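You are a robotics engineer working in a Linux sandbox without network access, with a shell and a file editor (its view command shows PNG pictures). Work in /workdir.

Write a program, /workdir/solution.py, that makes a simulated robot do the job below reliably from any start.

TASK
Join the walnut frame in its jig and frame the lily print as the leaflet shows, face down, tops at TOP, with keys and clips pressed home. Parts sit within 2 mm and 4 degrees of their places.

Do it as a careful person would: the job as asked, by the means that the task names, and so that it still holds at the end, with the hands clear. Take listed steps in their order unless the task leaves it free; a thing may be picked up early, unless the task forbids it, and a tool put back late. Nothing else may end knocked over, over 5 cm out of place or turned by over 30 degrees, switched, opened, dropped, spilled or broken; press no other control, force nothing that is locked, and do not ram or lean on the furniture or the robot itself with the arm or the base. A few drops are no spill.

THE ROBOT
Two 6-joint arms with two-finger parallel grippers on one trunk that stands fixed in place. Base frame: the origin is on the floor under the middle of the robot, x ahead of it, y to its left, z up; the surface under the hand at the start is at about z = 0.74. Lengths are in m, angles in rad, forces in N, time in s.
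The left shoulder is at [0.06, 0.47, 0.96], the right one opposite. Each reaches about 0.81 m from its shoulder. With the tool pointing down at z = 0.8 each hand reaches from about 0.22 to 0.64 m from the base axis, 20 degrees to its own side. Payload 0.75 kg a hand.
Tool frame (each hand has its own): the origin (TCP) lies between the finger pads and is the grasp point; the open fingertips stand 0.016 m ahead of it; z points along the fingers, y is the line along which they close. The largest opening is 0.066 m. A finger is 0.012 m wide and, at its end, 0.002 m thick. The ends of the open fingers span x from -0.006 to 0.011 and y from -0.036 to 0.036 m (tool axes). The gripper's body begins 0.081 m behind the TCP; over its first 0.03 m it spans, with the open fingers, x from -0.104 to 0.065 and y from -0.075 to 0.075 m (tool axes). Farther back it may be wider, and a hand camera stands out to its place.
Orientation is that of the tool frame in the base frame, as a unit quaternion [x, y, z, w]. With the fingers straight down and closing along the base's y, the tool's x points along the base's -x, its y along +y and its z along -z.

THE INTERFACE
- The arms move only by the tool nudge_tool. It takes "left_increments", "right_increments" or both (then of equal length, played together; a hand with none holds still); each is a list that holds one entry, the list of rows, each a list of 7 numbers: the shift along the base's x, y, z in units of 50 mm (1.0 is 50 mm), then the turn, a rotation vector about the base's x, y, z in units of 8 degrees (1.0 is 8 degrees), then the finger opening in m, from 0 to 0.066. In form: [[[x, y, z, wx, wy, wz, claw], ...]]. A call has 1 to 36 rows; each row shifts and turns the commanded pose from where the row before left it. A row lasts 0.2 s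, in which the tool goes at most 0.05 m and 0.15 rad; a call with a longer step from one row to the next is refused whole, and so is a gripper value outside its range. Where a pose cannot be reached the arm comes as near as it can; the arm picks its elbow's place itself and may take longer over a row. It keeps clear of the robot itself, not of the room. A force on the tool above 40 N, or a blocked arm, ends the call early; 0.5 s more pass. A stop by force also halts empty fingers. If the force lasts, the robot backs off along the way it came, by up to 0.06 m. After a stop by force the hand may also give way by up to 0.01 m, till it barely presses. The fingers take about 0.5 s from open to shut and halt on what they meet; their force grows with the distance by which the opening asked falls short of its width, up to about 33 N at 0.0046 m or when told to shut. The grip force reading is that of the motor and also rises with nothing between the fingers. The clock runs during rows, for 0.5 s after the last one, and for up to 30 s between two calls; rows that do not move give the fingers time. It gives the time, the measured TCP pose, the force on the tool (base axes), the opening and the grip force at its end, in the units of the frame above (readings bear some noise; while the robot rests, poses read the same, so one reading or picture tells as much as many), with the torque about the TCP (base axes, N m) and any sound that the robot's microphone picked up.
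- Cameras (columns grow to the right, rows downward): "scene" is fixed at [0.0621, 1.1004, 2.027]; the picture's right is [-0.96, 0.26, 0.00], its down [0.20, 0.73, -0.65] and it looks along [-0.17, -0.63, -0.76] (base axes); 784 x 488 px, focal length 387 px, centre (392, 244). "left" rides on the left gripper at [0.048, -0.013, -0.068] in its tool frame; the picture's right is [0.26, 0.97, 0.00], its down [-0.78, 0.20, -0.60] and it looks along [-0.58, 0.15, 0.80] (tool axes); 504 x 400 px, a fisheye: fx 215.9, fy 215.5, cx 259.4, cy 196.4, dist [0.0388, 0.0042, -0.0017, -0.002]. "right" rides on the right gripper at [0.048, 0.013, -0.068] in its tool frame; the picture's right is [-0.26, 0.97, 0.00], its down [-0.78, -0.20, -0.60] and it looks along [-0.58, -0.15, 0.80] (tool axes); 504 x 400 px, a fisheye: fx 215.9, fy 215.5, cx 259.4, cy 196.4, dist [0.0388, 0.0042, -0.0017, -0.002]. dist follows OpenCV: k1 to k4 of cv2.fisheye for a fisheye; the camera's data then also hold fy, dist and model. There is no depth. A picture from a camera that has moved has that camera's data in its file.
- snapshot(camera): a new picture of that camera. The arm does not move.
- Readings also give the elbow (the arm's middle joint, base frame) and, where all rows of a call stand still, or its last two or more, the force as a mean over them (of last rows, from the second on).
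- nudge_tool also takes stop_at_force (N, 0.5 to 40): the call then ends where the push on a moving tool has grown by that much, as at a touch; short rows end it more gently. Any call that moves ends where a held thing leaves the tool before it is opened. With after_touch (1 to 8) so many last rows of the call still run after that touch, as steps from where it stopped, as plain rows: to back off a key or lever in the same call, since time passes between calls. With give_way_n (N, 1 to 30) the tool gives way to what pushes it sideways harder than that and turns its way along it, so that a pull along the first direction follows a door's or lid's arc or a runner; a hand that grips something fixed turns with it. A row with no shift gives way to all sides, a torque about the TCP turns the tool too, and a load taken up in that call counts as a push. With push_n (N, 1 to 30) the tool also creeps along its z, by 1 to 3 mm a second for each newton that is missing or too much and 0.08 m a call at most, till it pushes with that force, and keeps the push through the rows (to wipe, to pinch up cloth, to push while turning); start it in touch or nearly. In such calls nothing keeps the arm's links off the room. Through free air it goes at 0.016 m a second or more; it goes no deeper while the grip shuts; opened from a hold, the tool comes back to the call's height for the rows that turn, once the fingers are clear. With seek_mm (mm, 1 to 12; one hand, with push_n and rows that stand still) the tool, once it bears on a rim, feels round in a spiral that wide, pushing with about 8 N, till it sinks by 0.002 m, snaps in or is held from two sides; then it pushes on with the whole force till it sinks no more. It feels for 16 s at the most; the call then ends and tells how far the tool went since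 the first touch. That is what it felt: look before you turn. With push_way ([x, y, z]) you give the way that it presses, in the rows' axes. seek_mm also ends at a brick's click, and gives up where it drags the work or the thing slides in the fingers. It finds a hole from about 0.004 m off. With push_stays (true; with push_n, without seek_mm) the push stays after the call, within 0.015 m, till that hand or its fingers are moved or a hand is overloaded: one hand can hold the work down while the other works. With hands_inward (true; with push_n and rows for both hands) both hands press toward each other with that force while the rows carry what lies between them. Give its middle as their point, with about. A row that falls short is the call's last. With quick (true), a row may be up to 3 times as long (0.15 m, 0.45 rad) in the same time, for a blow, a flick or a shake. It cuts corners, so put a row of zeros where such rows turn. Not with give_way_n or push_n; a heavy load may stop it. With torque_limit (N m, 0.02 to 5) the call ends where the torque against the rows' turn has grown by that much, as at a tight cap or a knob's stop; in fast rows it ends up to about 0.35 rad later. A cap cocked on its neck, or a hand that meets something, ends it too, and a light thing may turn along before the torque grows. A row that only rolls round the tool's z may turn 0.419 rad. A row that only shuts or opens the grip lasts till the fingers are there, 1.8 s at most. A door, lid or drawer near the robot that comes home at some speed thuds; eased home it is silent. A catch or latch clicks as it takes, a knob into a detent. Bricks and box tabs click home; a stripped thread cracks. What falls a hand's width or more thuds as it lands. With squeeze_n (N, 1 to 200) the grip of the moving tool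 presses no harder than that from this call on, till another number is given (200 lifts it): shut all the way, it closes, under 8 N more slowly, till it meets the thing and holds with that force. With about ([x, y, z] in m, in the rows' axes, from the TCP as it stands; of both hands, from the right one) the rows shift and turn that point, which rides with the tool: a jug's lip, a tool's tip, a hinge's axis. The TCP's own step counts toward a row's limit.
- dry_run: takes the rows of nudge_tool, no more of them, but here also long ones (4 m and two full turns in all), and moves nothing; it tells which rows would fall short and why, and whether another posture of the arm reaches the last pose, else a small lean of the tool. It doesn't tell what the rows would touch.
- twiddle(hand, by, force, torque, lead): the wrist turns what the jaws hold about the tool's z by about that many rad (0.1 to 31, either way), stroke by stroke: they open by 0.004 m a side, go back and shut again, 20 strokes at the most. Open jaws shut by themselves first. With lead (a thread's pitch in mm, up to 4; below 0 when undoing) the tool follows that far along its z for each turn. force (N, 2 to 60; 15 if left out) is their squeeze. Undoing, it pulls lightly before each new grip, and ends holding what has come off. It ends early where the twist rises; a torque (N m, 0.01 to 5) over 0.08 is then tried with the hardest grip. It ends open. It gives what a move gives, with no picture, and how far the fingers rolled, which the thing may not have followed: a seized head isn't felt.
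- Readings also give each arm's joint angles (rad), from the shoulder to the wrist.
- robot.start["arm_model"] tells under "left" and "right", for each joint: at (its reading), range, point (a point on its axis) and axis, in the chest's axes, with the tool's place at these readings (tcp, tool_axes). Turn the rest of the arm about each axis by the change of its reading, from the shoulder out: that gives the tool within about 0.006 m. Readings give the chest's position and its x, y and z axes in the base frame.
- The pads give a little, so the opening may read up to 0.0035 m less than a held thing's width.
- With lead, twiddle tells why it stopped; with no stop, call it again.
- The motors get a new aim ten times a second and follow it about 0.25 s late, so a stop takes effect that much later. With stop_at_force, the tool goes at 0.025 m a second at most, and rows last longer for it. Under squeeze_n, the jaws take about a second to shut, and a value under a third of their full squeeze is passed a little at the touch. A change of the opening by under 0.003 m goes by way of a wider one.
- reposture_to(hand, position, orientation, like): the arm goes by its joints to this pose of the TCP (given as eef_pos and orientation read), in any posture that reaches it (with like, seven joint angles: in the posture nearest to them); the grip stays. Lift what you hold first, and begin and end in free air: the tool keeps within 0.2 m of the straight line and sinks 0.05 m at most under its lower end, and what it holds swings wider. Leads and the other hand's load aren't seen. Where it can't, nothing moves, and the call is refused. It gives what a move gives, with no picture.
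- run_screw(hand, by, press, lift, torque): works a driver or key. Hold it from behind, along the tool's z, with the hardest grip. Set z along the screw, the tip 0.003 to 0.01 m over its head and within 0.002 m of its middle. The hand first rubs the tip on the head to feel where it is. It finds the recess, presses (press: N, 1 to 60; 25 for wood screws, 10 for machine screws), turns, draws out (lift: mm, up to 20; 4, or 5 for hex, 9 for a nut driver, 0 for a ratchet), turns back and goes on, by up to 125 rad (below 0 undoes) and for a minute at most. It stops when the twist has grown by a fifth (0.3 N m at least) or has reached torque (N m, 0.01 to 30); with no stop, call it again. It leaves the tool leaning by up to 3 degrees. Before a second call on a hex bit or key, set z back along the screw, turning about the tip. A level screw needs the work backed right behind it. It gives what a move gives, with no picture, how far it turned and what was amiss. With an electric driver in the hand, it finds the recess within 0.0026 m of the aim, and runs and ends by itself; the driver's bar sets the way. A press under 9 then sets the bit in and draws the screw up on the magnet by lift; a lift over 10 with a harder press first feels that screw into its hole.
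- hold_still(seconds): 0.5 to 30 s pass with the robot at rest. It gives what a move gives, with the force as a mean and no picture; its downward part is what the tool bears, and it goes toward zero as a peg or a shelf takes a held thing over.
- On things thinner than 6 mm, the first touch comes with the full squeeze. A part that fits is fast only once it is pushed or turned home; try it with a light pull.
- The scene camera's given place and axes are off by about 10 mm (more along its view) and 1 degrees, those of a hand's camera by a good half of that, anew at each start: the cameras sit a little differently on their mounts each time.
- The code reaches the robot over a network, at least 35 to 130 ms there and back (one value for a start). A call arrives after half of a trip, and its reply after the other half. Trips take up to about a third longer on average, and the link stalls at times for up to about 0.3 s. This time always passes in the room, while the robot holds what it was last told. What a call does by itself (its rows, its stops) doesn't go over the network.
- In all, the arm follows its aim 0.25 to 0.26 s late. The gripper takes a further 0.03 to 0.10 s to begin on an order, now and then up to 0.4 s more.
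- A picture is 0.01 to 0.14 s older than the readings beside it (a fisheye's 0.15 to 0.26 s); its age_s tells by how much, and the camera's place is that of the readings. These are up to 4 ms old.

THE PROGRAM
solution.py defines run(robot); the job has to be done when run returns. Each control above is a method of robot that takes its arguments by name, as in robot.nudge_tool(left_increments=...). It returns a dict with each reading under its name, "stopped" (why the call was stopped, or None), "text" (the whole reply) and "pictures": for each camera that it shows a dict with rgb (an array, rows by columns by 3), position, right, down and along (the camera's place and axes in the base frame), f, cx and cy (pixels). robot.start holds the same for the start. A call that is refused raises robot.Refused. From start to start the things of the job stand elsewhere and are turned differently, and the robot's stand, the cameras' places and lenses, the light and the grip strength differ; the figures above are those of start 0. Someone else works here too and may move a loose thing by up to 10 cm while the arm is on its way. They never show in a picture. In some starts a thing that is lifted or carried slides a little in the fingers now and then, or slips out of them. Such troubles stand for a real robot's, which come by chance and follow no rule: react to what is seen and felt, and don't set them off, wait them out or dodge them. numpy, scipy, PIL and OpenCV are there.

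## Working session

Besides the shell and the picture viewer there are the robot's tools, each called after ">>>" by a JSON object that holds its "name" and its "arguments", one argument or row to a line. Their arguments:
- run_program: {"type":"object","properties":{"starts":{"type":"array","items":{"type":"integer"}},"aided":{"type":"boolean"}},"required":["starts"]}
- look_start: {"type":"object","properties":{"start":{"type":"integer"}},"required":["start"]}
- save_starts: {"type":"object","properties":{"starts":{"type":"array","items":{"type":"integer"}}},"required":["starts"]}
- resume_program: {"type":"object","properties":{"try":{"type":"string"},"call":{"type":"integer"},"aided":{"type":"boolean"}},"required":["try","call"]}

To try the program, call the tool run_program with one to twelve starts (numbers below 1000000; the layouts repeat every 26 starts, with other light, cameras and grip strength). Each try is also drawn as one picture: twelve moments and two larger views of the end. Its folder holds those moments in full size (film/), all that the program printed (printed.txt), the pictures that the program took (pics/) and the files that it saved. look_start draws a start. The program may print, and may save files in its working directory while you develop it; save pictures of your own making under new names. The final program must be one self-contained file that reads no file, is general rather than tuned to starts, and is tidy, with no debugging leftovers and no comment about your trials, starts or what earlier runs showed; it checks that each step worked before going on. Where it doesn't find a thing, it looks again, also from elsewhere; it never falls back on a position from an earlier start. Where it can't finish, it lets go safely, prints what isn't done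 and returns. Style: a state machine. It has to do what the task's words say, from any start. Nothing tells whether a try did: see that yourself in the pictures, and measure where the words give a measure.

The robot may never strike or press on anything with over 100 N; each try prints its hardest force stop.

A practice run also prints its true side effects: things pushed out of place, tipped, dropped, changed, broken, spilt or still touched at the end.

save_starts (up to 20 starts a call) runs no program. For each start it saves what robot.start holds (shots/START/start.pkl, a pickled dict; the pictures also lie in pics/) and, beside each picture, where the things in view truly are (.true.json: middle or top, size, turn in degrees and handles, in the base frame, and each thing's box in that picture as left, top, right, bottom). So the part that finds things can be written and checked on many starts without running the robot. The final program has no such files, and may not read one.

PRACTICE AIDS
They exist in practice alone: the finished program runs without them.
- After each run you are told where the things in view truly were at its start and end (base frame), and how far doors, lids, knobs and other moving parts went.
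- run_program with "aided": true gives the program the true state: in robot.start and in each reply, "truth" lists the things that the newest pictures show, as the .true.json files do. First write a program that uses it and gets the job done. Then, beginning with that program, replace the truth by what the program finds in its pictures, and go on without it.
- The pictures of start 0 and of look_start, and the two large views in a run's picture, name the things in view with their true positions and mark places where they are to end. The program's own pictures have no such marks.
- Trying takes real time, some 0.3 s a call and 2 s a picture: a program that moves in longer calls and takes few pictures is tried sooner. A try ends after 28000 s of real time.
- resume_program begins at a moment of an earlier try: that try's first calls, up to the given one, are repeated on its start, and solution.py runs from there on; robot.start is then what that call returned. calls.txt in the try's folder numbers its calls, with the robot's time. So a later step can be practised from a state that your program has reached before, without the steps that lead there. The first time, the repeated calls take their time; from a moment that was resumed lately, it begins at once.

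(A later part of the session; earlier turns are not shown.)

```bash
cd /workdir && cat src/h_job.py
```

```text
# ----------------------------------------------------------------- the job

SEATS = RAIL_SEATS + KEY_SEATS + SHEET_SEATS + CLIP_SEATS
PLUG_DEPTH = 7 * MM    # to which the fingers put a key or clip into its hole
STAND_ANGLE = 55       # at which they stand a sheet in the frame


def far_edge(shape):
    return np.array([shape.high[0], 0, shape.low[2]])


# The poses, in the frame of its seat, in which the fingers let go of a part.
RELEASES = {
    RAIL: [pose(0.7 * MM * Z)],
    KEY: [flat(0, 0, 16 * MM - PLUG_DEPTH, spin) for spin in (0, 180)],
    CLIP: [pose()],
    **{shape: [shifted(turned_about(pose(), far_edge(shape), turn(Y, STAND_ANGLE)), -5.5 * MM * X)] for shape in SHEETS},
}

# The ways in which a part can rest on a level surface, each with the number of turns that set it upright.
RESTS = {
    RAIL: [(turn(X, 0), 0), (turn(X, 90), 1), (turn(X, -90), 1), (turn(X, 180), 2)],
    KEY: [(turn(X, 0), 0), (turn(X, 90), 1), (turn(X, -90), 1), (turn(X, 180), 2), (turn(Y, 90), 2), (turn(Y, -90), 2)],
    CLIP: [(turn(Y, 17), 0), (turn(X, 100), 1), (turn(X, -100), 1), (turn(X, 180), 2)],
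}


def tipping(part, rest):
    """The pose, relative to a rest, in which a part is let go: a rail that has far to roll is stood on an edge."""
    if part.shape is not RAIL or part.pose[2, :3] @ rest[2] > 0.6:
        return pose()
    roll = turn(X, np.sign(np.cross(part.pose[2, :3], rest[2])[0]) * (42 if rest[2, 2] > 0.5 else 32))
    return turned_about(pose(), min(RAIL.vertices, key=(rest[2] @ roll).dot), roll)


class Job(Bench):
    """The handling of the parts."""

    def __init__(self, robot):
        super().__init__(robot)
        self.snapped, self.board_drawn, self.dead_ends = {}, False, 0

    def seat_targets(self, shape):
        seats = [seat for seat in SEATS if seat.shape is shape and seat not in self.fitted]
        return [Target(self.place_of(seat) @ release, seat, release, 0)
                for seat in (seats[:1] if shape is RAIL else seats) for release in RELEASES[shape]]

    def rest_targets(self, part, turns_left):
        """Poses on the jig, and for a rail also on its board, in which a part can be set down for a new hold."""
        floor = self.jig.pose @ pose(Z * (40 if SHEET_SEATS[-1] in self.fitted else 23.3) * MM)
        others = [body for body in self.frame(SHEET_SEATS) + self.loose if body is not part]
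        spots = [(floor, 0, 0)]
        if part.shape is not RAIL:
            spots += [(floor, x, y) for x, y in arc(0, 0, 0.035, (90, 180, 270))]
        elif TRAY in self.boards:
            spots += product([self.boards[TRAY].pose @ pose(Z * TRAY.high[2])], (0, -0.05), (0.08, 0.04, 0, -0.04, -0.08))
        rests = [(R, tipping(part, R)) for R, turns in RESTS[part.shape] if turns == turns_left]
        for (R, local), (floor, x, y), degrees in product(rests, spots, range(0, 360, 15)):
            T = pose(rotation=turn(Z, degrees) @ R) @ pose(-part.shape.middle)
            T = floor @ shifted(T, (x, y, -apply(T, part.shape.vertices)[:, 2].min()))
            if (all(separation(part.shape, T, *body, 0.015) >= 0.015 for body in others)
                    and separation(part.shape, T, *self.jig, MM) > -MM):
                yield Target(T @ local, None, local, 5 * np.hypot(x, y))

    def aim_of(self, target):
        """Where a target is by the latest look."""
        return self.place_of(target.seat) @ target.local if target.seat else target.pose

    def plan(self, part):
        """The next move for a part: to its seat, or else to a rest from which it is nearer to that; None if there is none."""
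        shape, obstacles, hole = part.shape, self.things(part), self.seat_holding(part)
        seats = [target for target in self.seat_targets(shape) if hole in (None, target.seat)]

        def holds(body, turns_left):
            grasps = [grasp for grasp in FITTING_GRASPS[shape] + TURNING_GRASPS[shape] if shape is RAIL
                      or any(R[2] @ grasp.tool[:3, 2] < -0.5 for R, count in RESTS[shape] if count == turns_left)]
            return list(pickups(self.arms, body, grasps, obstacles))

        def to_seat(body):
            return next(moves(list(pickups(self.arms, body, FITTING_GRASPS[shape], obstacles)), seats, obstacles), None)

        def onward_cost(body, turns_left):
            move = to_seat(body)
            if move or not turns_left:
                return move.cost if move else np.inf
            easiest = min((move.cost for move in holds(body, turns_left - 1)), default=np.inf)
            return easiest + (10 * turns_left if turns_left < turns else 100)

        lying = part if shape in SHEETS else self.grounded(part)
        direct = to_seat(lying)
        if shape in SHEETS or hole or (direct and direct.cost < (8 if shape is RAIL else 5.5)):
            return direct
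        turns = max(RESTS[shape], key=lambda rest: rest[0][2] @ part.pose[2, :3])[1]
        options = [direct] if direct else []
        for turns_left in range(turns + 1):
            tried = []
            for move in islice(moves(holds(lying, turns_left), list(self.rest_targets(part, turns_left)), obstacles), 400):
                if len(tried) < 12 and not any(gap(move.target.pose, T)[1] < 20 for T in tried):
                    tried.append(move.target.pose)
                    rested = Body(shape, move.target.pose @ inv(move.target.local))
                    # A clip that is stood up by its ends is apt to topple.
                    risk = 4 * (shape is CLIP and not turns_left and abs(move.grasp.tool[0, 1]) > 0.9)
                    options.append(move._replace(cost=0.5 * move.cost + 2 + risk + onward_cost(rested, turns_left)))
            if any(move.cost < 9 for move in options):
                break
        return min((move for move in options if move.cost < np.inf), key=lambda move: move.cost, default=None)

    def rake(self, arm, part):
        """Draws a part that offers no hold toward the open, with the fingertips on its leading half."""
        obstacles, corners = self.things(part), apply(part.pose, part.shape.vertices)
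        top = corners[corners[:, 2] > corners[:, 2].max() - 0.1 * part.shape.radius]

        def contact(by):
            return 0.6 * top.mean(axis=0) + 0.4 * max(top, key=by.dot)

        def room(by):
            fingers = min(clearance(pose(contact(by) + share * by - DOWN @ TIP, DOWN), 0, obstacles, limit=MM) for share in (0.5, 1))
            return fingers / MM + sum(max(separation(part.shape, shifted(part.pose, share * by + 3 * MM * Z), *body, 0.15), 0) ** 0.25
                                      for share in (0.5, 1) for body in obstacles)

        by = max((np.array([x, y, 0]) for x, y in arc(0, 0, 0.025, range(0, 360, 15))), key=room)
        self.touch(arm, contact(by), 2.5)
        arm.drag(by)
        arm.rise(0.03)
        part.pose = shifted(part.pose, 0.6 * by)

    @staticmethod
    def close_on(part, move):
        """Takes the open fingers the last way to a part and shuts them on it."""
        arm, width, T = move.arm, move.grasp.width, part.pose @ move.approach
        near = backed(T, 0.014 if 4 * MM < width < 20 * MM else 0.02)
        arm.line(near)
        arm.settle(near, (move.opening - width) / 5, 4 * MM)
        arm.line(T, speed=0.03)
        if (T - arm.tool)[:3, 3] @ T[:3, 2] > 6 * MM:
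            arm.line(backed(arm.tool, 0.03))
            raise Setback("the fingers have met something on their way to a part")
        arm.settle(T, 0.7 * MM + width / 30, 1.2 * MM)
        arm.set_opening(0)
        if not max(width - (4 if width < 20 * MM else 2.5) * MM, 0.3 * MM) < arm.width < width + 2 * MM:
            arm.set_opening(move.opening)
            arm.line(backed(T, 0.03))
            raise Setback("the fingers did not close on a part as expected")

    def grip(self, part, move):
        """Takes hold of a part, after a last look at whether it still lies there."""
        arm, grasp = move.arm, move.grasp
        arm.opening = move.opening
        self.go(arm, backed(part.pose @ move.approach, 0.03))
        if part.shape in SHEETS:
            self.track_sheets([arm.look()])
        else:
            views = [arm.look()]
            fit = despite_glare(lambda: refit(part.shape, part.pose, views, spread(1, 0.6, 0.5, 1.5), good=0.4),
                                part.shape, views, part.middle, 0.55)
            if fit.score < 0.3 or gap(fit.pose, part.pose)[0] > 6 * MM:
                raise Setback("a part has been moved")
            part.pose = fit.pose
        self.dead_ends += 1
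        self.close_on(part, move)
        self.dead_ends = 0
        self.loose.remove(part)
        # The pads centre the part between them and turn its faces flat against theirs.
        held = inv(arm.tool) @ part.pose
        point = apply(held, apply(grasp.tool, TIP))
        held = turned_about(held, point, rot(np.cross(held[:3, :3] @ grasp.tool[:3, 1], Y)))
        self.loads[arm] = Body(part.shape, shifted(held, -point[1] * Y))

    def let_go(self, arm):
        """Opens the fingers and draws them back."""
        arm.set_opening(min(arm.width + 0.01, WIDE_OPEN))
        arm.line(backed(arm.tool, 0.012), shifted(backed(arm.tool, 0.015), 0.015 * Z))

    def leave(self, arm, tipping=pose()):
        """Leaves the load lying loose where it is."""
        load, self.loads[arm] = self.loads[arm], None
        self.loose.insert(0, Body(load.shape, arm.tool @ load.pose @ tipping))
        self.let_go(arm)

    def lookout(self, arm, target, height):
        """A tool pose with the load over its target, drawn aside so far that it hides no hole from the camera."""
        load = self.loads[arm]
        T = shifted(self.aim_of(target) @ inv(load.pose), height * Z)
        if target.seat and load.shape in SOCKETS:
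            hole = apply(self.place_of(target.seat), SOCKETS[load.shape].vertices)
            for _ in range(8):
                eye = apply(T, arm.mount[:3, 3])
                if any(shape.hides(apply(inv(at), eye), apply(inv(at), hole), 2 * MM).any()
                       for shape, at in hand_at(T, arm.width, load) if shape is not PALM):
                    T = shifted(T, -6 * MM * unit(T[:3, 0] * (1, 1, 0)))
        return T

    def hover(self, arm, target, *heights):
        """Brings the load over a target and measures both; gives the tool pose that puts it there."""
        views = []
        for height in heights:
            T = self.lookout(arm, target, height)
            if gap(arm.tool, T)[0] < 0.06 and gap(arm.tool, T)[1] < 25 and arm.straight([arm.tool, T]):
                arm.line(T)
            else:
                self.go(arm, T)
            views.append(arm.look())
            self.check_hold(arm)
            if target.seat:
                self.track_load(arm, views[-1])
                self.track_jig(views)
            else:
                with suppress(Setback):    # some of the holds for turning a part hide it
                    self.track_load(arm, views[-1])
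        if target.seat in KEY_SEATS + CLIP_SEATS:
            self.track_socket(views[-1], target.seat)
        T = self.aim_of(target) @ inv(self.loads[arm].pose)
        if clearance(shifted(T, 2.5 * MM * Z), arm.width, self.things(), limit=MM) < 0 or not arm.straight([arm.tool, T]):
            raise Setback("a part has slid too far in the fingers")
        return T

    def misfit(self, arm, target):
        """The held part's pose in the frame of its target, by a new look."""
        self.track_load(arm, arm.look())
        return inv(self.aim_of(target)) @ arm.tool @ self.loads[arm].pose

    def set_down(self, arm, target):
        T = self.hover(arm, target, 0.04)
        arm.line(T, speed=0.03)
        arm.settle(T, 3 * MM, MM)
        self.leave(arm, inv(target.local))

    def lower_rail(self, arm, target):
        """Comes down outside the neighbours' mitres, closes up to them over the fences and sinks between these."""
        along = across = 0
        for _ in range(4):
            T = self.hover(arm, target, 0.08, 0.035)
            for out, up in ((5, 19), (0.5, 18), (0.3, 0)):
                stop = shifted(T, self.place_of(target.seat)[:3, :3] @ (along, across - out, up) * MM)
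                arm.line(stop, speed=0.03)
                if arm.tool[2, 3] < stop[2, 3] + 5 * MM:
                    arm.settle(stop, (0.7 + 0.3 * out) * MM)
            ends = apply(self.misfit(arm, target), [(-0.1, 0, 0), (0.1, 0, 0)])[:, 2]
            if ends.max() < 6 * MM:
                return
            along += np.clip((ends[0] - ends[1]) / (3 * MM), -1.7, 1.7)
            across += 1.5 if ends.min() > 9.5 * MM else -1.5 if ends.min() > 4 * MM else 0
            arm.rise(0.04)
        raise Setback("a rail does not sink into the jig")

    def jig_pull(self):
        """The shift that brings the jig within good reach, as far as the bench's edge and the things beside it allow."""
        best = np.maximum((max(0.42, self.edge + 0.12), -0.045, np.inf), self.home[:3, 3] - (0.1, 0.036, 0))
        pull = np.minimum(best - self.jig.pose[:3, 3], 0)
        while pull[1] < 0 and any(separation(JIG, shifted(self.jig.pose, share * pull), *body, 4 * MM) < 4 * MM
                                  for share in (0.5, 1) for body in self.things(self.jig)):
            pull[1] = min(pull[1] + 3 * MM, 0)
        return pull

    def seat_rail(self, arm, target):
        """Lays a rail into the jig; the first one also serves to draw the jig nearer."""
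        self.lower_rail(arm, target)
        pull = np.zeros(3) if self.fitted else self.jig_pull()
        if norm(pull) > 0.015:
            arm.drag(MM * Z + pull)
            self.jig.pose = shifted(self.jig.pose, pull)
            arm.line(shifted(arm.tool, 2 * MM * X), shifted(arm.tool, 2 * MM * X + 0.04 * Z))
            self.lower_rail(arm, target)
        self.note_fitted(target.seat, arm)
        self.let_go(arm)

    def plug(self, arm, target):
        """Sets a key or clip into its hole, feeling round for it if need be."""
        load = self.loads[arm]
        for radius, first in ((1.1 * MM, 0), (1.3 * MM, 60), (2.2 * MM, 30)):
            T = self.hover(arm, target, 0.027)
            T = shifted(T, -T[:3, 2] * (1.5, 1.5, 0) * MM)    # leaning fingers slide ahead as they press
            above, snaps = shifted(T, (PLUG_DEPTH + 2 * MM) * Z), arm.snaps
            arm.line(shifted(above, 5 * MM * Z), above, speed=0.03)
            arm.settle(above, 0.7 * MM, point=apply(load.pose, Z * load.shape.low[2]))
            if arm.feel_in(T, [(0, 0)] + arc(0, 0, radius, range(first, 360, 120 if radius < 2 * MM else 60)), 3.4 * MM):
                break
            arm.rise(0.01)
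        else:
            raise Setback("a part does not find its hole")
        self.note_fitted(target.seat, arm)
        if arm.snaps == snaps:
            arm.push(*((shifted(arm.tool, -0.01 * Z), 12) if load.shape is CLIP else (shifted(arm.tool, -2 * MM * Z), 4)))
        self.snapped[target.seat] = arm.snaps > snaps
        arm.relax()
        self.let_go(arm)

    def straighten(self, arm, seat):
        """Turns the gripped clip in its hole till its tongue points inward."""
        clip = arm.tool @ self.loads[arm].pose
        self.note_fitted(seat, arm)
        turns = np.linspace(0, heading(inv(clip) @ self.place_of(seat)), 7)
        arm.line(*[turned_about(arm.tool, clip[:3, 3], turn(Z, degrees)) for degrees in turns[1:]], speed=0.03)
        self.let_go(arm)

    def stand_sheet(self, arm, target):
        """Stands a sheet on its far edge in the frame: one corner first, which then slides up to its rail."""
        load, watcher = self.loads[arm], self.other(arm)
        watcher.opening = WIDE_OPEN
        self.views(watcher, apply(self.jig.pose, (0.04, -0.02, 0.04)), [(0.27, 35, 55, -20)])
        watcher.play([watcher.aim])
        empty = watcher.look()
        self.track_jig([empty])
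        seat = self.place_of(target.seat)
        ahead, aside = seat[:3, 0], seat[:3, 1] * arm.side
        corner = apply(seat, far_edge(load.shape)) + load.shape.high[1] * aside
        standing = shifted(self.aim_of(target), -MM * Z)
        canted = shifted(turned_about(standing, corner, turn(np.cross(Z, aside), 4)), Z * (TABLE + 0.036 - corner[2]))

        def holding(T, by):
            return shifted(T, by * MM) @ inv(load.pose)

        arm.reset_aim()
        if not self.travel(arm, holding(canted, 35 * Z)):
            raise Setback("the %s arm finds no way" % arm.hand)
        self.watch_sheet(arm, empty)
        arm.line(holding(canted, 13 * Z - 4 * aside), speed=0.03)
        self.watch_sheet(arm, empty)
        arm.line(holding(canted, -4 * aside), speed=0.03)
        arm.line(holding(canted, 4 * aside), holding(standing, 4 * aside), speed=0.02)
        arm.line(holding(standing, 5 * ahead), speed=0.02)

    def lay_sheet(self, arm, target):
        """Lets a standing sheet down on the lower finger, and slips that out from under it."""
        self.stand_sheet(arm, target)
        shape, seat, T = self.loads[arm].shape, self.place_of(target.seat), arm.tool
        self.note_fitted(target.seat, arm)
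        arm.set_opening(0.05)
        fingertip = TIP - np.sign(T[2, 1]) * 0.025 * Y
        steep = pose(rotation=tool_axes(seat[:3, :3] @ (0.28, -0.36 * arm.side, -0.9), T[:3, 1]))
        stops = []
        for share in np.linspace(0, 1, 7):
            R = between(T, steep, share)[:3, :3]
            leaning = turned_about(pose(), far_edge(shape), turn(Y, 10 + (STAND_ANGLE - 22) * (1 - share)))
            stops.append(pose(apply(seat @ leaning, far_edge(shape) * (-1, 1, 1)) - R @ (fingertip - 0.015 * Z), R))
        low = shifted(stops[-1], Z * (TABLE + 0.046 - apply(stops[-1], fingertip)[2]))
        arm.line(*stops[:-1], low, speed=0.05)
        arm.line(shifted(low, -0.018 * seat[:3, 0]), speed=0.008)
        arm.rise(0.04)

    def touch(self, arm, point, force):
        """Presses the shut fingertips on what lies at about a point; gives the height at which they meet it."""
        def stance(lean):
            R = viewpoint(arm, point, 0, lean, 0, 90)[:3, :3]
            return pose(point - R @ TIP + Z * 1.8 * MM * np.sin(np.radians(lean)), R)

        T = min(map(stance, range(0, 50, 5)), key=lambda T: effort(arm, shifted(T, 0.02 * Z)))
        above = shifted(T, 0.016 * Z)
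        if arm.opening or gap(arm.tool, above)[0] > 0.2:
            arm.opening = 0
            self.go(arm, shifted(above, 0.015 * Z))
        arm.line(shifted(arm.tool, Z * max(above[2, 3] - arm.tool[2, 3], 0)), above, speed=0.1)
        arm.push(shifted(T, -0.012 * Z), force, stride=5 * MM)
        return arm.tool[2, 3] - T[2, 3]

    def bed_sheet(self, seat):
        """Feels whether a sheet lies flat in the frame, and slides it toward its low side till it does."""
        arm, corners = self.right, np.array([(-1, 1, 0), (1, -1, 0), (1, 1, 0), (-1, -1, 0)])
        for attempt in range(8):
            T = self.place_of(seat)
            heights = []
            for corner in corners:
                heights.append(self.touch(arm, apply(T, 0.055 * corner + Z * seat.shape.high[2]), 3))
                if len(heights) == 2 and max(heights) < 2 * MM:
                    return arm.rise(0.03)
            slope = np.array(heights) @ corners
            downhill = unit(-slope if norm(slope) > 2.5 * MM else corners[(attempt + 1) % 4])
            self.touch(arm, apply(T, 0.035 * downhill + Z * seat.shape.high[2]), 2.5)
            arm.drag(T[:3, :3] @ downhill * 0.008)
            arm.rise(0.03)
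        raise Setback("a sheet does not sink into the frame")

    def press_home(self, arm, seat):
        """Presses on a key or clip in its hole till it snaps in; tells whether it has, or else lies as low as it should."""
        snaps = arm.snaps
        for aside in (0, 4 * MM, -4 * MM):
            proud = self.touch(arm, apply(self.place_of(seat), (aside, 0, seat.shape.high[2])), 16)
            self.snapped[seat] = arm.snaps > snaps
            if self.snapped[seat] or abs(proud) > 4 * MM:
                break
        arm.rise(0.03)
        return -4 * MM < proud < (4 if self.snapped[seat] else 1) * MM

    def secure(self, seat):
        """Makes sure of a part that has been put in; one that is not right counts as loose again."""
        if seat.shape in SHEETS:
            return self.bed_sheet(seat)
        arm = self.fitters[seat]
        arm.opening = WIDE_OPEN
        check = {RAIL: self.check_rail, KEY: self.check_key, CLIP: self.check_clip}[seat.shape]
        if not (check(arm, seat) and (seat.shape is RAIL or self.snapped.get(seat) or self.press_home(arm, seat))):
            self.loose.insert(0, Body(seat.shape, self.jig.pose @ self.fitted.pop(seat)))
            raise Setback("a part is not home")

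    def draw_board(self):
        """Draws the sheet board a little nearer by the ribs of an empty slot, with all that is on it."""
        arm, board = self.left, self.boards[BOARD]
        move = min(pickups([arm], board, RIB_GRASPS, self.things(board)), key=lambda move: move.cost, default=None)
        if not move:
            raise Setback("there is no way to take hold of the sheet board")
        arm.opening = move.opening
        self.go(arm, backed(board.pose @ move.approach, 0.04))
        self.close_on(board, move)
        start, self.board_drawn = arm.tool, True
        arm.drag(-0.04 * X)
        for body in [board] + [body for body in self.loose if separation(*body, *board, 4 * MM) < 4 * MM]:
            body.pose = shifted(body.pose, (arm.tool - start)[:3, 3] * (1, 1, 0))
        arm.relax()
        arm.set_opening(move.opening)
        arm.rise(0.04)

    def push_jig_back(self):
        """Pushes the jig toward where it stood, with the open fingers on its near edge."""
        arm, jig = self.right, self.jig.pose
        R = jig[:3, :3] @ DOWN
        touching = pose(apply(jig, (JIG.low[0] - 0.008, 0, 6 * MM)) - R @ TIP, R)
        self.go(arm, shifted(touching, 0.06 * Z - 0.014 * X))
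        arm.line(shifted(touching, -0.014 * X))
        arm.push(shifted(touching, X * (self.home - jig)[0, 3]), 20, X, stride=8 * MM)
        self.jig.pose = shifted(jig, X * max((arm.tool - touching)[0, 3], 0))
        arm.line(shifted(arm.tool, -0.008 * X), shifted(arm.tool, 0.07 * Z - 0.008 * X))

    def make_way(self, arm, part):
        """A part that offers no hold is measured once more, then doubted and sought anew, then raked free."""
        self.dead_ends += 1
        if part.shape not in SHEETS and self.dead_ends == 2:
            self.forget(part)
        elif part.shape not in SHEETS and self.dead_ends > 2:
            self.dead_ends = 0
            self.rake(arm, part)

    def fetch(self, part):
        """Measures a loose part, picks it up and gives its target; one that is found standing in its hole stays there."""
        arm = self.nearer_arm(part.middle)
        for _ in range(2):
            arm.opening = WIDE_OPEN
            self.study(arm, part)
            seat = self.seat_holding(part)
            if seat and (seat in self.fitted or not self.askew(part, seat)):
                self.loose.remove(part)
                return self.note_fitted(seat, arm)
            move = self.plan(part) if self.dead_ends < 3 or part.shape in SHEETS or seat else None
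            if not move:
                self.make_way(arm, part)
                raise Setback("there is no way to take hold of a part")
            if move.arm is arm:
                break
            arm = move.arm
        self.grip(part, move)
        if seat:
            return self.straighten(arm, seat)
        arm.rise(0.04)
        return move.target

    def new_target(self, arm, seats):
        """Where the part can go as it sits in the fingers now: to one of the seats, or else to a rest on the jig."""
        load = self.loads[arm]
        hold = Move(0, arm, Grasp(inv(load.pose), arm.width, 0), None, None, None)
        hanging = Body(load.shape, pose(rotation=DOWN) @ load.pose)
        choices = [seats] + [list(self.rest_targets(hanging, turns)) for turns in range(3)]
        return next((move.target for targets in choices for move in moves([hold], targets, self.things())), None)

    def put_down(self, arm):
        """Lowers the load onto whatever is under it, and lets go."""
        T = arm.tool
        while (clearance(shifted(T, -0.01 * Z), arm.width, self.things(), self.loads[arm]) > 0
               and arm.straight([T, shifted(T, -0.01 * Z)])):
            T = shifted(T, -0.004 * Z)
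        arm.line(T)
        arm.push(shifted(T, -0.02 * Z), 2)
        self.leave(arm)
```

```bash
cd /workdir && cat src/i_run.py
```

```text
# ------------------------------------------------------- the state machine

State = Enum("State", "CALIBRATE SURVEY CHOOSE SEARCH DRAW_BOARD PICK PLACE SECURE RETURN_JIG FINISH RECOVER GIVE_UP DONE")
PART_NAMES = {RAIL: "rail", KEY: "key", PANE: "pane", PRINT: "print", BACK: "back", CLIP: "clip"}
PATIENCE = 24    # setbacks and new holds that one part may cost


class Framer:
    """Works through the leaflet's steps. Each state is a method that returns the next state."""

    def __init__(self, robot, job):
        self.troubles, self.job = (Setback, robot.Refused), job
        self.calibrated, self.secured = [], []
        self.part = self.target = self.reason = None
        self.attempts = self.searches = self.placings = self.pushes = 0

    def run(self, state=State.CALIBRATE):
        while state is not State.DONE:
            try:
                state = getattr(self, state.name.lower())()
            except self.troubles as trouble:
                self.reason, self.attempts = trouble, self.attempts + 1
                state = State.RECOVER if self.attempts < PATIENCE else State.GIVE_UP

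    def wanted(self):
        return next((seat.shape for seat in SEATS if seat not in self.job.fitted), None)

    def carrier(self):
        return next((arm for arm, load in self.job.loads.items() if load), None)

    def calibrate(self):
        for arm in self.job.arms:
            arm.reset_aim()
        for arm in self.job.arms:
            if arm not in self.calibrated:
                self.job.calibrate(arm)
                self.calibrated.append(arm)
        return State.SURVEY

    def survey(self):
        job = self.job
        job.loose = []
        job.note_parts(RAIL, job.survey_right())
        views = job.survey_left()
        for shape in (KEY, CLIP):
            job.note_parts(shape, views)
        job.unexplored = []
        return State.CHOOSE

    def choose(self):
        if self.job.unexplored:
            return State.CALIBRATE
        if any(seat not in self.secured for seat in self.job.fitted):
            return State.SECURE
        if not self.wanted():
            return State.RETURN_JIG
        self.part = next((body for body in self.job.loose if body.shape is self.wanted()), None)
        if not self.part or self.job.lost:
            return State.SEARCH
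        far = self.part.shape is BACK and self.part.middle[0] > 0.645
        return State.DRAW_BOARD if far and not self.job.board_drawn and self.attempts < 3 else State.PICK

    def draw_board(self):
        self.job.left.opening = WIDE_OPEN
        self.job.study(self.job.left, self.part)
        self.job.draw_board()
        return State.CHOOSE

    def search(self):
        """Looks for a missing part: where it was lost, then all over the bench."""
        job, shape = self.job, self.wanted()
        surveys = [job.survey_left, lambda: job.survey_spot(job.jig.middle), job.survey_right]
        spot = job.lost.pop() if job.lost else None
        if shape in SHEETS:
            job.survey_left()
        elif spot is not None:
            job.note_parts(shape, job.survey_spot(spot))
        else:
            self.searches += 1
            job.note_parts(shape, surveys[(-self.searches if shape is RAIL else self.searches - 1) % 3]())
        if not any(body.shape is shape for body in job.loose):
            raise Setback("a %s is not to be found" % PART_NAMES[shape])
        return State.CHOOSE

    def pick(self):
        job = self.job
        # Should this part make trouble, the others get their turn first.
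        job.loose.sort(key=lambda body: body is self.part)
        self.target, self.placings = None, 0
        self.target = job.fetch(self.part)
        return State.PLACE if self.target else State.CHOOSE

    def place(self):
        job, arm, shape = self.job, self.carrier(), self.part.shape
        self.placings += 1
        if shape in SHEETS:
            self.target = job.seat_targets(shape)[0]
        elif self.placings > 4:
            self.target = None
        elif self.placings > 1 or not self.target:
            self.target = job.new_target(arm, job.seat_targets(shape) if self.placings < 3 else [])
        if not self.target:
            job.put_down(arm)
        elif not self.target.seat:
            job.set_down(arm, self.target)
            self.attempts += 1
        else:
            (job.seat_rail if shape is RAIL else job.lay_sheet if shape in SHEETS else job.plug)(arm, self.target)
        return State.CHOOSE if self.attempts < PATIENCE else State.GIVE_UP

    def secure(self):
        seat = next(seat for seat in self.job.fitted if seat not in self.secured)
        self.job.secure(seat)
        self.secured.append(seat)
        self.attempts = self.searches = self.job.sidestep[:] = 0
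        return State.CHOOSE

    def return_jig(self):
        job = self.job
        job.right.opening = WIDE_OPEN
        job.find_jig_again()
        if job.home[0, 3] - job.jig.pose[0, 3] > 0.012 + 0.005 * self.pushes:
            if self.pushes < 3:
                self.pushes += 1
                job.push_jig_back()
                return State.RETURN_JIG
            print("Not done: the jig does not go back to its place.")
        return State.FINISH

    def finish(self):
        for arm in self.job.arms:
            self.job.park(arm)
        return State.DONE

    def recover(self):
        """Gets the hands into free air and notes what they have lost; the next looks are from elsewhere."""
        job = self.job
        job.sidestep[:] = 9 * np.cos(2.4 * self.attempts), 24 * np.sin(2.4 * self.attempts)
        for arm in job.arms:
            if not job.loads[arm] and not arm.opening and arm.width > MM:
                arm.set_opening(min(arm.width + 0.01, WIDE_OPEN))
            arm.reset_aim()
            job.check_hold(arm)
            if clearance(arm.tool, arm.width, job.things(), job.loads[arm]) < 0.012:
                arm.rise(0.03)
        if self.carrier():
            return State.PLACE
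        if "jig" in str(self.reason) and not job.unexplored:
            job.find_jig_again()
        return State.CHOOSE

    def give_up(self):
        job = self.job
        steps = [partial(job.put_down, arm) for arm in job.arms if job.loads[arm]]
        steps += [self.return_jig] if job.fitted else []
        for step in steps + [partial(job.park, arm) for arm in job.arms]:
            try:
                step()
            except self.troubles as trouble:
                print("While clearing up: %s." % trouble)
        missing = Counter(PART_NAMES[seat.shape] for seat in SEATS if seat not in self.secured)
        undone = ", ".join("%s x %d" % item for item in missing.items()) or "clearing up"
        print("Gave up: %s. Not done: %s." % (self.reason, undone))
        return State.DONE


def run(robot):
    Framer(robot, Job(robot)).run()
```

```bash
cd /workdir && cat src/g_bench.py
```

```text
# --------------------------------------------------------------- the bench

def around(shape, T):
    return [Body(shape, flat(0, 0, 0, -90 * quarter) @ T) for quarter in range(4)]


# Where the parts belong, in the jig's frame. Key n joins rails n and n + 1; clip n sits in rail n.
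RAIL_SEATS = around(RAIL, flat(-90.5 * MM, 0, 16 * MM, -90))
KEY_SEATS = around(KEY, flat(-91.5 * MM, 91.5 * MM, 32 * MM, 45))
SHEET_SEATS = [Body(shape, pose(Z * height * MM)) for shape, height in ((PANE, 32), (PRINT, 34.5), (BACK, 37.8))]
CLIP_SEATS = around(CLIP, flat(-94 * MM, 0, 40 * MM))
RACKED = [(seat.shape, pose((slot * MM, 0, 90.5 * MM), turn(Y, 90))) for seat, slot in zip(SHEET_SEATS, SLOTS)]

TRUNK = Shape([block(-200, 175, -650, 650, 600, 885), block(-60, 40, -50, 50, 885, 1500),
               block(-60, 170, 380, 560, 885, 1000), block(-60, 170, -560, -380, 885, 1000)], 60)
UNEXPLORED = Shape([block(200, 900, -700, 700, 0, 185)], 60)
LEAFLET_ZONE = Shape([block(225, 600, -270, 270, 0, 280)], 40)
WALL = Shape([block(-300, 600, -900, -605, 0, 800)], 60)
FLOOR = Shape([block(-900, 0, -900, 900, -740, -739)], 900)

# Viewpoints as distance, lean, swing and roll.
CLOSE_UPS = [(0.115, 35, -25), (0.115, 35, 55), (0.115, 18, 15), (0.13, 10, 0, 90), (0.13, 10, 0, -90)]
RAIL_VIEWS = [(0.2, 20, -20, 20), (0.19, 15, 30, 40), (0.22, 25, -50, 10), (0.24, 10, 0, -30)]

Target = namedtuple("Target", "pose seat local cost")    # local: the pose relative to where the part then ends up


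class Bench:
    """What is known about the things on the bench, and the looking that keeps it up to date."""

    def __init__(self, robot):
        self.arms = self.left, self.right = [Arm(robot, hand) for hand in HANDS]
        self.first_views = {arm: [View(robot.start["pictures"][arm.hand]["rgb"], arm)] for arm in self.arms}
        self.fixtures = [Body(TRUNK, pose())]
        self.unexplored = [Body(UNEXPLORED, pose(Z * TABLE))]
        self.jig = self.home = self.edge = None
        self.boards, self.loose, self.fitted, self.sockets = {}, [], {}, {}
        self.lost, self.decoys = [], []    # where parts went missing, and where sightings came to nothing
        self.loads, self.fitters = dict.fromkeys(self.arms), {}
        self.sidestep = np.zeros(2)        # degrees by which viewpoints lean and swing away from the usual ones

    def frame(self, but=()):
        """The parts that are fitted so far."""
        return [Body(seat.shape, self.jig.pose @ at) for seat, at in self.fitted.items() if seat not in but]

    def solids(self, but=None):
        jig = [self.jig, *self.frame()] if self.jig else []
        return [body for body in (*jig, *self.boards.values(), *self.loose) if body is not but]

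    def things(self, but=None):
        """All that the arms keep clear of."""
        return self.solids(but) + self.fixtures + self.unexplored

    def other(self, arm):
        return self.left if arm is self.right else self.right

    def grounded(self, part):
        """The part, set onto what it lies on if it was measured a little above or within that."""
        room = room_under(part, self.things(part), 4 * MM)
        return Body(part.shape, shifted(part.pose, -room * Z if abs(room) < 3.5 * MM else 0 * Z))

    def check_hold(self, arm):
        if self.loads[arm] and arm.width < 0.3 * MM:
            self.loads[arm] = None
            self.lost.append(arm.tool[:3, 3])
            raise Setback("a part has slipped out of the fingers")

    def note_fitted(self, seat, arm):
        self.fitted[seat], self.fitters[seat], self.loads[arm] = inv(self.jig.pose) @ self.place_of(seat), arm, None

    def seat_holding(self, part):
        """The seat in whose hole a key or clip stands, if there is one."""
        for seat in KEY_SEATS + CLIP_SEATS:
            off = inv(self.place_of(seat)) @ part.pose
            if seat.shape is part.shape and norm(off[:3, 3] * (1, 1, 1.4)) < 7 * MM and abs(off[2, 2]) > 0.97:
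                return seat
        return None

    def askew(self, part, seat):
        return part.shape is CLIP and abs(heading(inv(self.place_of(seat)) @ part.pose)) > 3.3

    def nearer_arm(self, point):
        return self.left if point[1] > self.home[1, 3] + 0.12 else self.right

    # Getting about

    def travel(self, arm, T):
        self.check_hold(arm)
        other = self.other(arm)
        path = route(arm, T, self.things() + hand_at(other.tool, other.width, self.loads[other]), self.loads[arm])
        if path is not None:
            arm.follow(path, 0.15 if self.loads[arm] else 0.22)
        return path is not None

    def park(self, arm):
        T = pose((0.3, 0.44 * arm.side, TABLE + 0.27), DOWN)
        if not self.loads[arm] and gap(arm.tool, T)[0] > 0.06 and not self.travel(arm, T):
            raise Setback("the %s arm finds no way back" % arm.hand)

    def go(self, arm, T):
        self.park(self.other(arm))
        arm.reset_aim()
        if not self.travel(arm, T):
            raise Setback("the %s arm finds no way" % arm.hand)

    def view(self, arm, target, distance, lean, swing=0, roll=0, but=None):
        """A picture of a point from about the wished viewpoint; None if the hand finds no place there."""
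        self.park(self.other(arm))
        obstacles = self.things()
        if not any(self.loads.values()):
            lean, swing = self.sidestep + (lean, swing)
        screens = [body for body in self.things(but) if body.shape in (PRINT, BACK) and norm(body.middle - target) > 0.1]
        options = sorted(product((0, 1, 2, 4), (0, 1, -1, 2, -2, 3), (0, -1, 1, -2, 2)), key=norm)
        poses = (viewpoint(arm, target, distance + 0.015 * farther, lean + 8 * steeper, swing + 12 * aside, roll)
                 for farther, steeper, aside in options)

        def suits(T):
            eye = apply(T, arm.mount[:3, 3])
            return (arm.strain(T) < 1.3 and clearance(T, arm.opening, obstacles, self.loads[arm]) > 0.012
                    and forearm_room(arm, arm.joints_for(T), obstacles) > 0
                    and not (but and any(shape.hides(apply(inv(at), eye), apply(inv(at), [target])) for shape, at in screens)))

        return arm.look() if any(self.travel(arm, T) for T in islice(filter(suits, poses), 3)) else None

    def views(self, arm, target, wishes, but=None, enough=3):
        views = list(islice(filter(None, (self.view(arm, target, *wish, but=but) for wish in wishes)), enough))
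        if not views:
            raise Setback("the %s hand cannot get a look" % arm.hand)
        return views

    # Getting to know the place

    def calibrate(self, arm):
        """Finds the jig, and uses it as a gauge for the arm and its camera."""
        self.park(arm)
        self.first_views[arm].append(arm.look())
        middle = self.jig.pose[:3, 3] if self.jig else np.array([0.5, 0, TABLE])
        calibration, glimpses, views = None, [], []
        for swing, roll in ((0, -35), (0, 35), (20, 0), (-20, -70)):
            view = self.views(arm, middle, [(0.4, 25, swing * arm.side, roll * arm.side)])[0]
            calibration = calibration or Calibration(arm, self.first_views[arm] + [view])
            view.locate()
            fit = find_jig(view, middle)
            if fit.score > (0.42 if any(gap(fit.pose, T)[0] < 0.025 for T in glimpses) else 0.55):
                break
            glimpses.append(fit.pose)
        else:
            raise Setback("the jig is not to be seen")
        calibration.add(view, fit, None)
        calibration.solve()
        jig = calibration.places[0]
        self.unexplored = [Body(Shape([block(-250, 250, -600, 150, 0, 55), block(-50, 250, 190, 600, 0, 185)], 60), jig),
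                           Body(LEAFLET_ZONE, jig)]
        for wish in ((0.3, 35, 35, 80), (0.22, 30, 0, 110), (0.2, 55), (0.18, 30), (0.22, 30, 0, -110),
                     (0.3, 35, -35, -80), (0.36, 35)):
            view = self.view(arm, jig[:3, 3], *wish)
            if view:
                fit = max((refit(JIG, T, [view], spread(20, 20, 5, 5), good=0.6)
                           for T in (jig, align_slab(view, JIG, jig))), key=lambda fit: fit.score)
                if fit.score > 0.5:
                    calibration.add(view, fit, 0)
                    calibration.solve()
                    jig = calibration.places[0]
                    views.append(view)
        if len(views) < 4:
            raise Setback("the jig was not seen well enough")
        for view in views:
            view.locate()
        jig = top_side(views, jig)
        if self.jig:
            arm.base = self.jig.pose @ inv(jig) @ arm.base
        else:
            self.jig, self.home, self.edge = Body(JIG, jig), jig, bench_edge(views, jig)
            self.fixtures += [Body(zone, pose(jig[:3, 3])) for zone in (LEAFLET_ZONE, WALL)]

    def off_limits(self):
        return [self.jig, Body(FLOOR, pose(X * (self.edge + 0.005))), *self.fixtures]

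    def survey_right(self):
        x, y = self.home[:2, 3]
        views = [self.view(self.right, np.array([x, y - aside, TABLE]), *wish) for aside, *wish in
                 ((0.24, 0.36, 15, -20), (0.43, 0.36, 15), (0.44, 0.28, 10, 0, 90), (0.24, 0.28, 15, 0, 100))]
        views = [view for view in views if view]
        tray = find_board(TRAY, views, np.array([x, y - 0.3]), self.off_limits())
        if tray.score > 0.45:
            self.boards[TRAY] = Body(TRAY, tray.pose)
        return views

    def survey_left(self):
        x, y = self.home[:2, 3]
        views = [self.view(self.left, np.array([x + ahead, y + aside, TABLE]), *wish) for ahead, aside, *wish in
                 ((0.04, 0.31, 0.34, 15, 0, 90), (-0.12, 0.22, 0.3, 10, 20), (-0.12, 0.4, 0.3, 10, 10),
                  (-0.1, 0.31, 0.24, 35, 20), (0.04, 0.31, 0.34, 15, 0, -90))]
        views = [view for view in views if view]
        racked = [sheet for sheet, seat in zip(RACKED, SHEET_SEATS) if seat not in self.fitted]
        board = find_board(BOARD, views, np.array([x, y + 0.3]), self.off_limits(), racked[-2:])
        if board.score < 0.4:
            raise Setback("the sheet board is not to be seen")
        self.boards[BOARD] = Body(BOARD, board.pose)
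        self.loose = [body for body in self.loose if body.shape not in SHEETS]
        self.loose += [Body(shape, board.pose @ at) for shape, at in racked]
        return views

    def survey_spot(self, point):
        return self.views(self.nearer_arm(point), np.r_[point[:2], TABLE],
                          [(0.3, 15, -30, 20), (0.3, 15, 30, 60), (0.26, 35, 10)])

    def note_parts(self, shape, views):
        """Adds the parts of one kind that the views show: as loose ones, or as fitted ones that are yet to be checked."""
        known = [body for body in self.frame() + self.loose if body.shape is shape]
        if shape is RAIL:
            middle = np.mean([view.on_level(view.lens.centre - (0, 90), TABLE) for view in views], axis=0)
            found = find_rails(views, middle, self.off_limits()[1:] + known, self.solids(), max(4 - len(known), 1))
        else:
            x, y = self.home[:2, 3]
            spots = find_spots(shape, views, lambda p: self.edge < p[0] < x + 0.22 and abs(p[1] - y) < 0.6)
            found = [Body(shape, pose(spot - shape.middle)) for spot in spots]
            for seat, spot in product(KEY_SEATS if shape is KEY else CLIP_SEATS, spots):
                if seat in self.sockets and norm(apply(self.place_of(seat), Z * shape.high[2]) - spot) < 0.014:
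                    self.note_fitted(seat, views[0].arm)
        found = [body for body in found if all(norm(body.middle - other.middle) > 0.015 for other in known)]
        found.sort(key=lambda body: sum(norm(body.middle - decoy) < 0.02 for decoy in self.decoys))
        self.loose += found[:max(4 - len(known), 0)]

    # Looking closely

    def study(self, arm, part):
        """Measures a loose part's pose with the camera of the arm that is to take it."""
        if part.shape is RAIL:
            views = self.views(arm, part.middle, RAIL_VIEWS, part, 3 if self.sidestep.any() else 2)
            fit = fit_rail(part.pose, views, self.solids(part), 4)
            found = fit.score > 0.55
        elif part.shape in SHEETS:
            return self.track_sheets(self.views(arm, self.boards[BOARD].middle, [(0.3, 20, 0, 60)]))
        else:
            views = self.views(arm, part.middle, CLOSE_UPS, part)
            fit = found = find_small_part(part.shape, views, part.middle)
            if fit and separation(*part, *self.boards[BOARD], 0.02) < 0.02:
                self.track_board(views, spread(5, 1, 0.1, 1.5), 0.42, [Body(part.shape, fit.pose)], rings(4))
        if not found:
            self.forget(part)
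            raise Setback("a part is not where it was")
        part.pose = fit.pose

    def forget(self, part):
        self.loose.remove(part)
        self.decoys.append(part.middle)
        self.lost.append(part.middle)

    def track_board(self, views, freedom, least, hiders, nudges):
        """Measures the sheet board's pose and tells whether that worked; the sheets in its slots go with it."""
        board, sheets = self.boards[BOARD], [body for body in self.loose if body.shape in SHEETS]
        fit = refit(BOARD, levelled(board.pose, TABLE), views, freedom,
                    hiders + [body for body in sheets if body.shape is not PANE], nudges=nudges)
        if fit.score > least:
            for body in sheets + [board]:
                body.pose = fit.pose @ inv(board.pose) @ body.pose
        return fit.score > least

    def track_sheets(self, views):
        if not self.track_board(views, spread(10, 1, 0.1, 3), 0.3, [], rings(5, 10)):
            self.loose = [body for body in self.loose if body.shape not in SHEETS]
            raise Setback("the sheet board is not where it was")

    def hiders(self, view):
        load = self.loads[view.arm]
        return [Body(load.shape, view.tool @ load.pose)] if load and load.shape is not PANE else []

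    def track_socket(self, view, seat):
        """Measures where the hole for a key or clip is."""
        fit = refit(SOCKETS[seat.shape], self.jig.pose @ seat.pose, [view], spread(3, 1e-3, 1e-3, 0.2), self.hiders(view),
                    good=0.6, nudges=rings(2.5))
        self.sockets[seat] = inv(self.jig.pose) @ fit.pose if fit.score > 0.3 else seat.pose

    def track_jig(self, views, least=0.3):
        """Measures the jig's pose as it is seen from these views; once the rails are in, by the frame."""
        hiders = [body for view in views for body in self.hiders(view)]
        if RAIL_SEATS[-1] in self.fitted:
            shape, hiders = FRAME, hiders + [self.jig, *self.frame(RAIL_SEATS + KEY_SEATS + SHEET_SEATS[:1])]
        else:
            shape, hiders = JIG, hiders + self.frame()
        for good in (0.5, 0):    # only a good fit is believed away from where the jig was
            fit = refit(shape, levelled(self.jig.pose, TABLE), views, spread(10, 0.1, 1e-3, 4), hiders, good)
            if fit.score > good:
                break
        if fit.score < least:
            raise Setback("the jig is not where it was")
        self.jig.pose = fit.pose

    def find_jig_again(self):
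        """Looks for the jig from above, in case it has been moved."""
        views = self.views(self.right, self.jig.middle, [(0.3, 25, 0, 35)])
        try:
            self.track_jig(views, 0.5)
        except Setback:
            fit = find_jig(views[0], self.jig.middle)
            turns = [levelled(fit.pose, TABLE) @ flat(0, 0, 0, degrees) for degrees in (0, 90, 180, 270)]
            if fit.score > 0.3:
                self.jig.pose = min(turns, key=lambda T: gap(T, self.jig.pose)[1])
            self.track_jig(views)

    def check_rail(self, arm, seat):
        """Tells whether a rail lies flat in its place, as seen from near or else from above the whole jig."""
        jig = self.jig.pose
        for target, wish in ((self.place_of(seat)[:3, 3], (0.2, 25)), (self.jig.middle, (0.26, 25, 0, 35))):
            views, self.jig.pose = self.views(arm, target, [wish]), jig
            with suppress(Setback):
                self.track_jig(views)
            place = self.place_of(seat)
            fit = Fit(RAIL, place, views, spread(3, 1e-3, 1e-3, 1), (4, 3, 2, 1.5, 1.5), [self.jig, *self.frame([seat])], RAIL.tint)
            if fit.score > 0.42 and gap(fit.pose, place)[0] < 4 * MM:
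                return True
        return False

    def check_key(self, arm, seat):
        """Tells whether a key stands or lies in its socket."""
        view = self.views(arm, self.place_of(seat)[:3, 3], [(0.13, 25)])[0]
        self.track_jig([view])
        return max(view.overlap(stub, self.place_of(seat) @ pose((x, y, 0))) for stub in KEY_STUBS
                   for x, y in [(0, 0)] + arc(0, 0, 1.5 * MM, range(0, 360, 60))) > 0.7

    def check_clip(self, arm, seat):
        """Tells whether a clip stands in its hole with its tongue straight inward."""
        clip = Body(CLIP, self.place_of(seat))
        views = self.views(arm, clip.middle, CLOSE_UPS, clip)
        self.track_jig(views)
        fit = find_small_part(CLIP, views, clip.middle)
        clip = fit and Body(CLIP, fit.pose)
        return clip and self.seat_holding(clip) is seat and not self.askew(clip, seat)

    def track_load(self, arm, view):
        """Measures how a part sits in the fingers, in which it may have slid and turned."""
        self.check_hold(arm)
        load, axes = self.loads[arm], view.tool[:3, :3]
        shape, guess = load.shape, view.tool @ load.pose

        def fits(slides, pitch, mm, degrees, reaches, tint):
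            return [Fit(shape, nudged(guess, np.r_[axes @ (x, 0, z) * MM, by * axes[:, 1]]), [view],
                        np.r_[np.multiply(mm, MM), np.radians(degrees)], reaches, tint=tint, axes=view.tool)
                    for x, z in slides for by in (0, -pitch, pitch)]

        def small_fit(tint, merit):
            return max(fits(product((0, -4, 4), (0, 3.5)), 0.3, (1.5, 0.15, 0.5), (0.2, 2, 0.2), (5, 4, 3, 2, 1.5), tint),
                       key=lambda fit: merit(fit) - np.dot(gap(fit.pose, guess), (20, 0.002)))

        def by_colour():
            best = small_fit(shape.tint, lambda fit: view.overlap(shape, fit.pose) + 0.3 * fit.score)
            best.score = view.overlap(shape, best.pose)
            return best

        if shape is RAIL:
            fit = max(fits(((0, 0), (0, 4), (-4, 0), (4, 2), (0, 9), (-8, 2), (8, 2)), 0.15, (2, 0.3, 1), (0.05, 6, 1),
                           (7, 5, 4, 3, 2, 1.5, 1.5), RAIL.tint), key=lambda fit: fit.score - 8 * gap(fit.pose, guess)[0])
        else:
            fit = despite_glare(by_colour, shape, [view], apply(guess, shape.middle), 0.78)
            if fit.score < 0.5:    # glare may have washed the colour out
                fit = max(fit, small_fit(None, lambda fit: fit.score), key=lambda fit: fit.score)
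        if fit.score < (0.3 if shape is RAIL else 0.45):
            raise Setback("a part is not in the fingers as it should be")
        load.pose = inv(view.tool) @ fit.pose

    def watch_sheet(self, arm, empty):
        """Measures how a sheet sits in the fingers, by what it has changed in the other hand's picture."""
        view, load = empty.arm.look(), self.loads[arm]
        view.compare(empty)
        guess = arm.tool @ load.pose
        slides = [difference(shifted(turned_about(guess, arm.tool[:3, 3], turn(guess[:3, 2], degrees)), down * guess[:3, 0]), guess)
                  for down in (0, 0.008) for degrees in (4, -4, 0, 8, -8, 13, -13)]
        fit = refit(load.shape, guess, [view], spread(10, 4, 3, 8), good=0.66, nudges=slides, axes=guess)
        if fit.score < 0.45:
            raise Setback("a sheet is not in the fingers as it should be")
        load.pose = inv(arm.tool) @ fit.pose

    def place_of(self, seat):
        return self.jig.pose @ self.sockets.get(seat, seat.pose)
```

```bash
cd /workdir && awk '$1>1240 && $1<1460' runs/037_start40/log.txt | cut -c1-200 | head -70
```

```text
1261 c704 v145   f143 small CLIP 0.65 461 [4.7 -6.2 1.1|-72.1 -84.9 75.7]
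1261 c704 v145     (454.8 -33.1 785.9 y102.4 t99.5) 0.56
1261 c704 v145 PLAN CLIP (454.8 -33.1 785.9 y102.4 t99.5) right cost 6.96 w 13/19 lean 42>58 seat 11 4.4s
1271 c707 v146   f144 <lambda> CLIP 0.65 139 [0.9 -0.8 0.3|0.2 -0.2 -0.6]
1275 c710 v146   grip 13.1
1285 c714 v147   f145 track_load CLIP 0.8 0 [0.0 -1.2 -2.5|3.6 -0.2 -0.0]
1285 c714 v147   f146 track_jig FRAME 0.61 333 [-0.7 0.7 0.2|0.0 0.0 -0.4]
1285 c714 v147   f147 track_socket None 0.54 24 [0.2 0.3 -0.0|-0.0 -0.0 -0.0]
1292 c718 v147   feel True 3 [0.2 -0.2 3.3|-0.0 -0.1 0.2]
1298 c724 v147 TEXT None heard: snap
1314 c731 v150   f148 track_jig FRAME 0.61 964 [1.5 0.3 0.0|-0.0 0.0 0.5]
1314 c731 v150   f149 small CLIP 0.69 428 [-7.3 0.4 -1.6|-0.5 0.3 -2.7]
1314 c731 v150     (355.2 -56.8 780.6 y-2.7 t0.6) 0.83
1327 c740 v150   touch 1.82
1334 c747 v150   touch 1.78
1342 c754 v150   touch 1.91
1344 c755 v150 SETBACK a part is not home ['secure', 'secure', 'w']
1357 c763 v153   f150 small CLIP 0.67 435 [-8.4 0.7 -1.5|1.8 0.3 -3.2]
1357 c763 v153     (355.5 -56.9 780.6 y-3.2 t1.9) 0.81
1369 c769 v156   f151 track_jig FRAME 0.56 1123 [0.1 0.4 0.0|0.0 0.0 -0.0]
1369 c769 v156   f152 small CLIP 0.65 435 [-8.7 0.9 -1.3|2.1 0.4 -2.9]
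1369 c769 v156     (355.2 -56.8 780.7 y-2.9 t2.1) 0.75
1382 c778 v156   touch 1.8
1389 c785 v156   touch 1.92
1396 c792 v156   touch 1.76
1398 c793 v156 SETBACK a part is not home ['secure', 'secure', 'w']
1411 c801 v159   f153 small CLIP 0.74 423 [-9.2 0.5 -0.8|0.2 0.6 -2.3]
1411 c801 v159     (354.8 -56.7 781.3 y-2.3 t0.6) 0.85
1423 c807 v162   f154 track_jig FRAME 0.58 986 [-0.4 0.8 0.0|0.0 0.0 -0.0]
1423 c807 v162   f155 small CLIP 0.74 424 [-9.2 1.0 -1.0|0.5 0.6 -2.4]
1423 c807 v162     (354.7 -56.2 781.1 y-2.4 t0.8) 0.85
1436 c815 v162   touch 2.12
1444 c822 v162   touch 1.78
1451 c829 v162   touch 1.75
1453 c830 v162 SETBACK a part is not home ['secure', 'secure', 'w']
```

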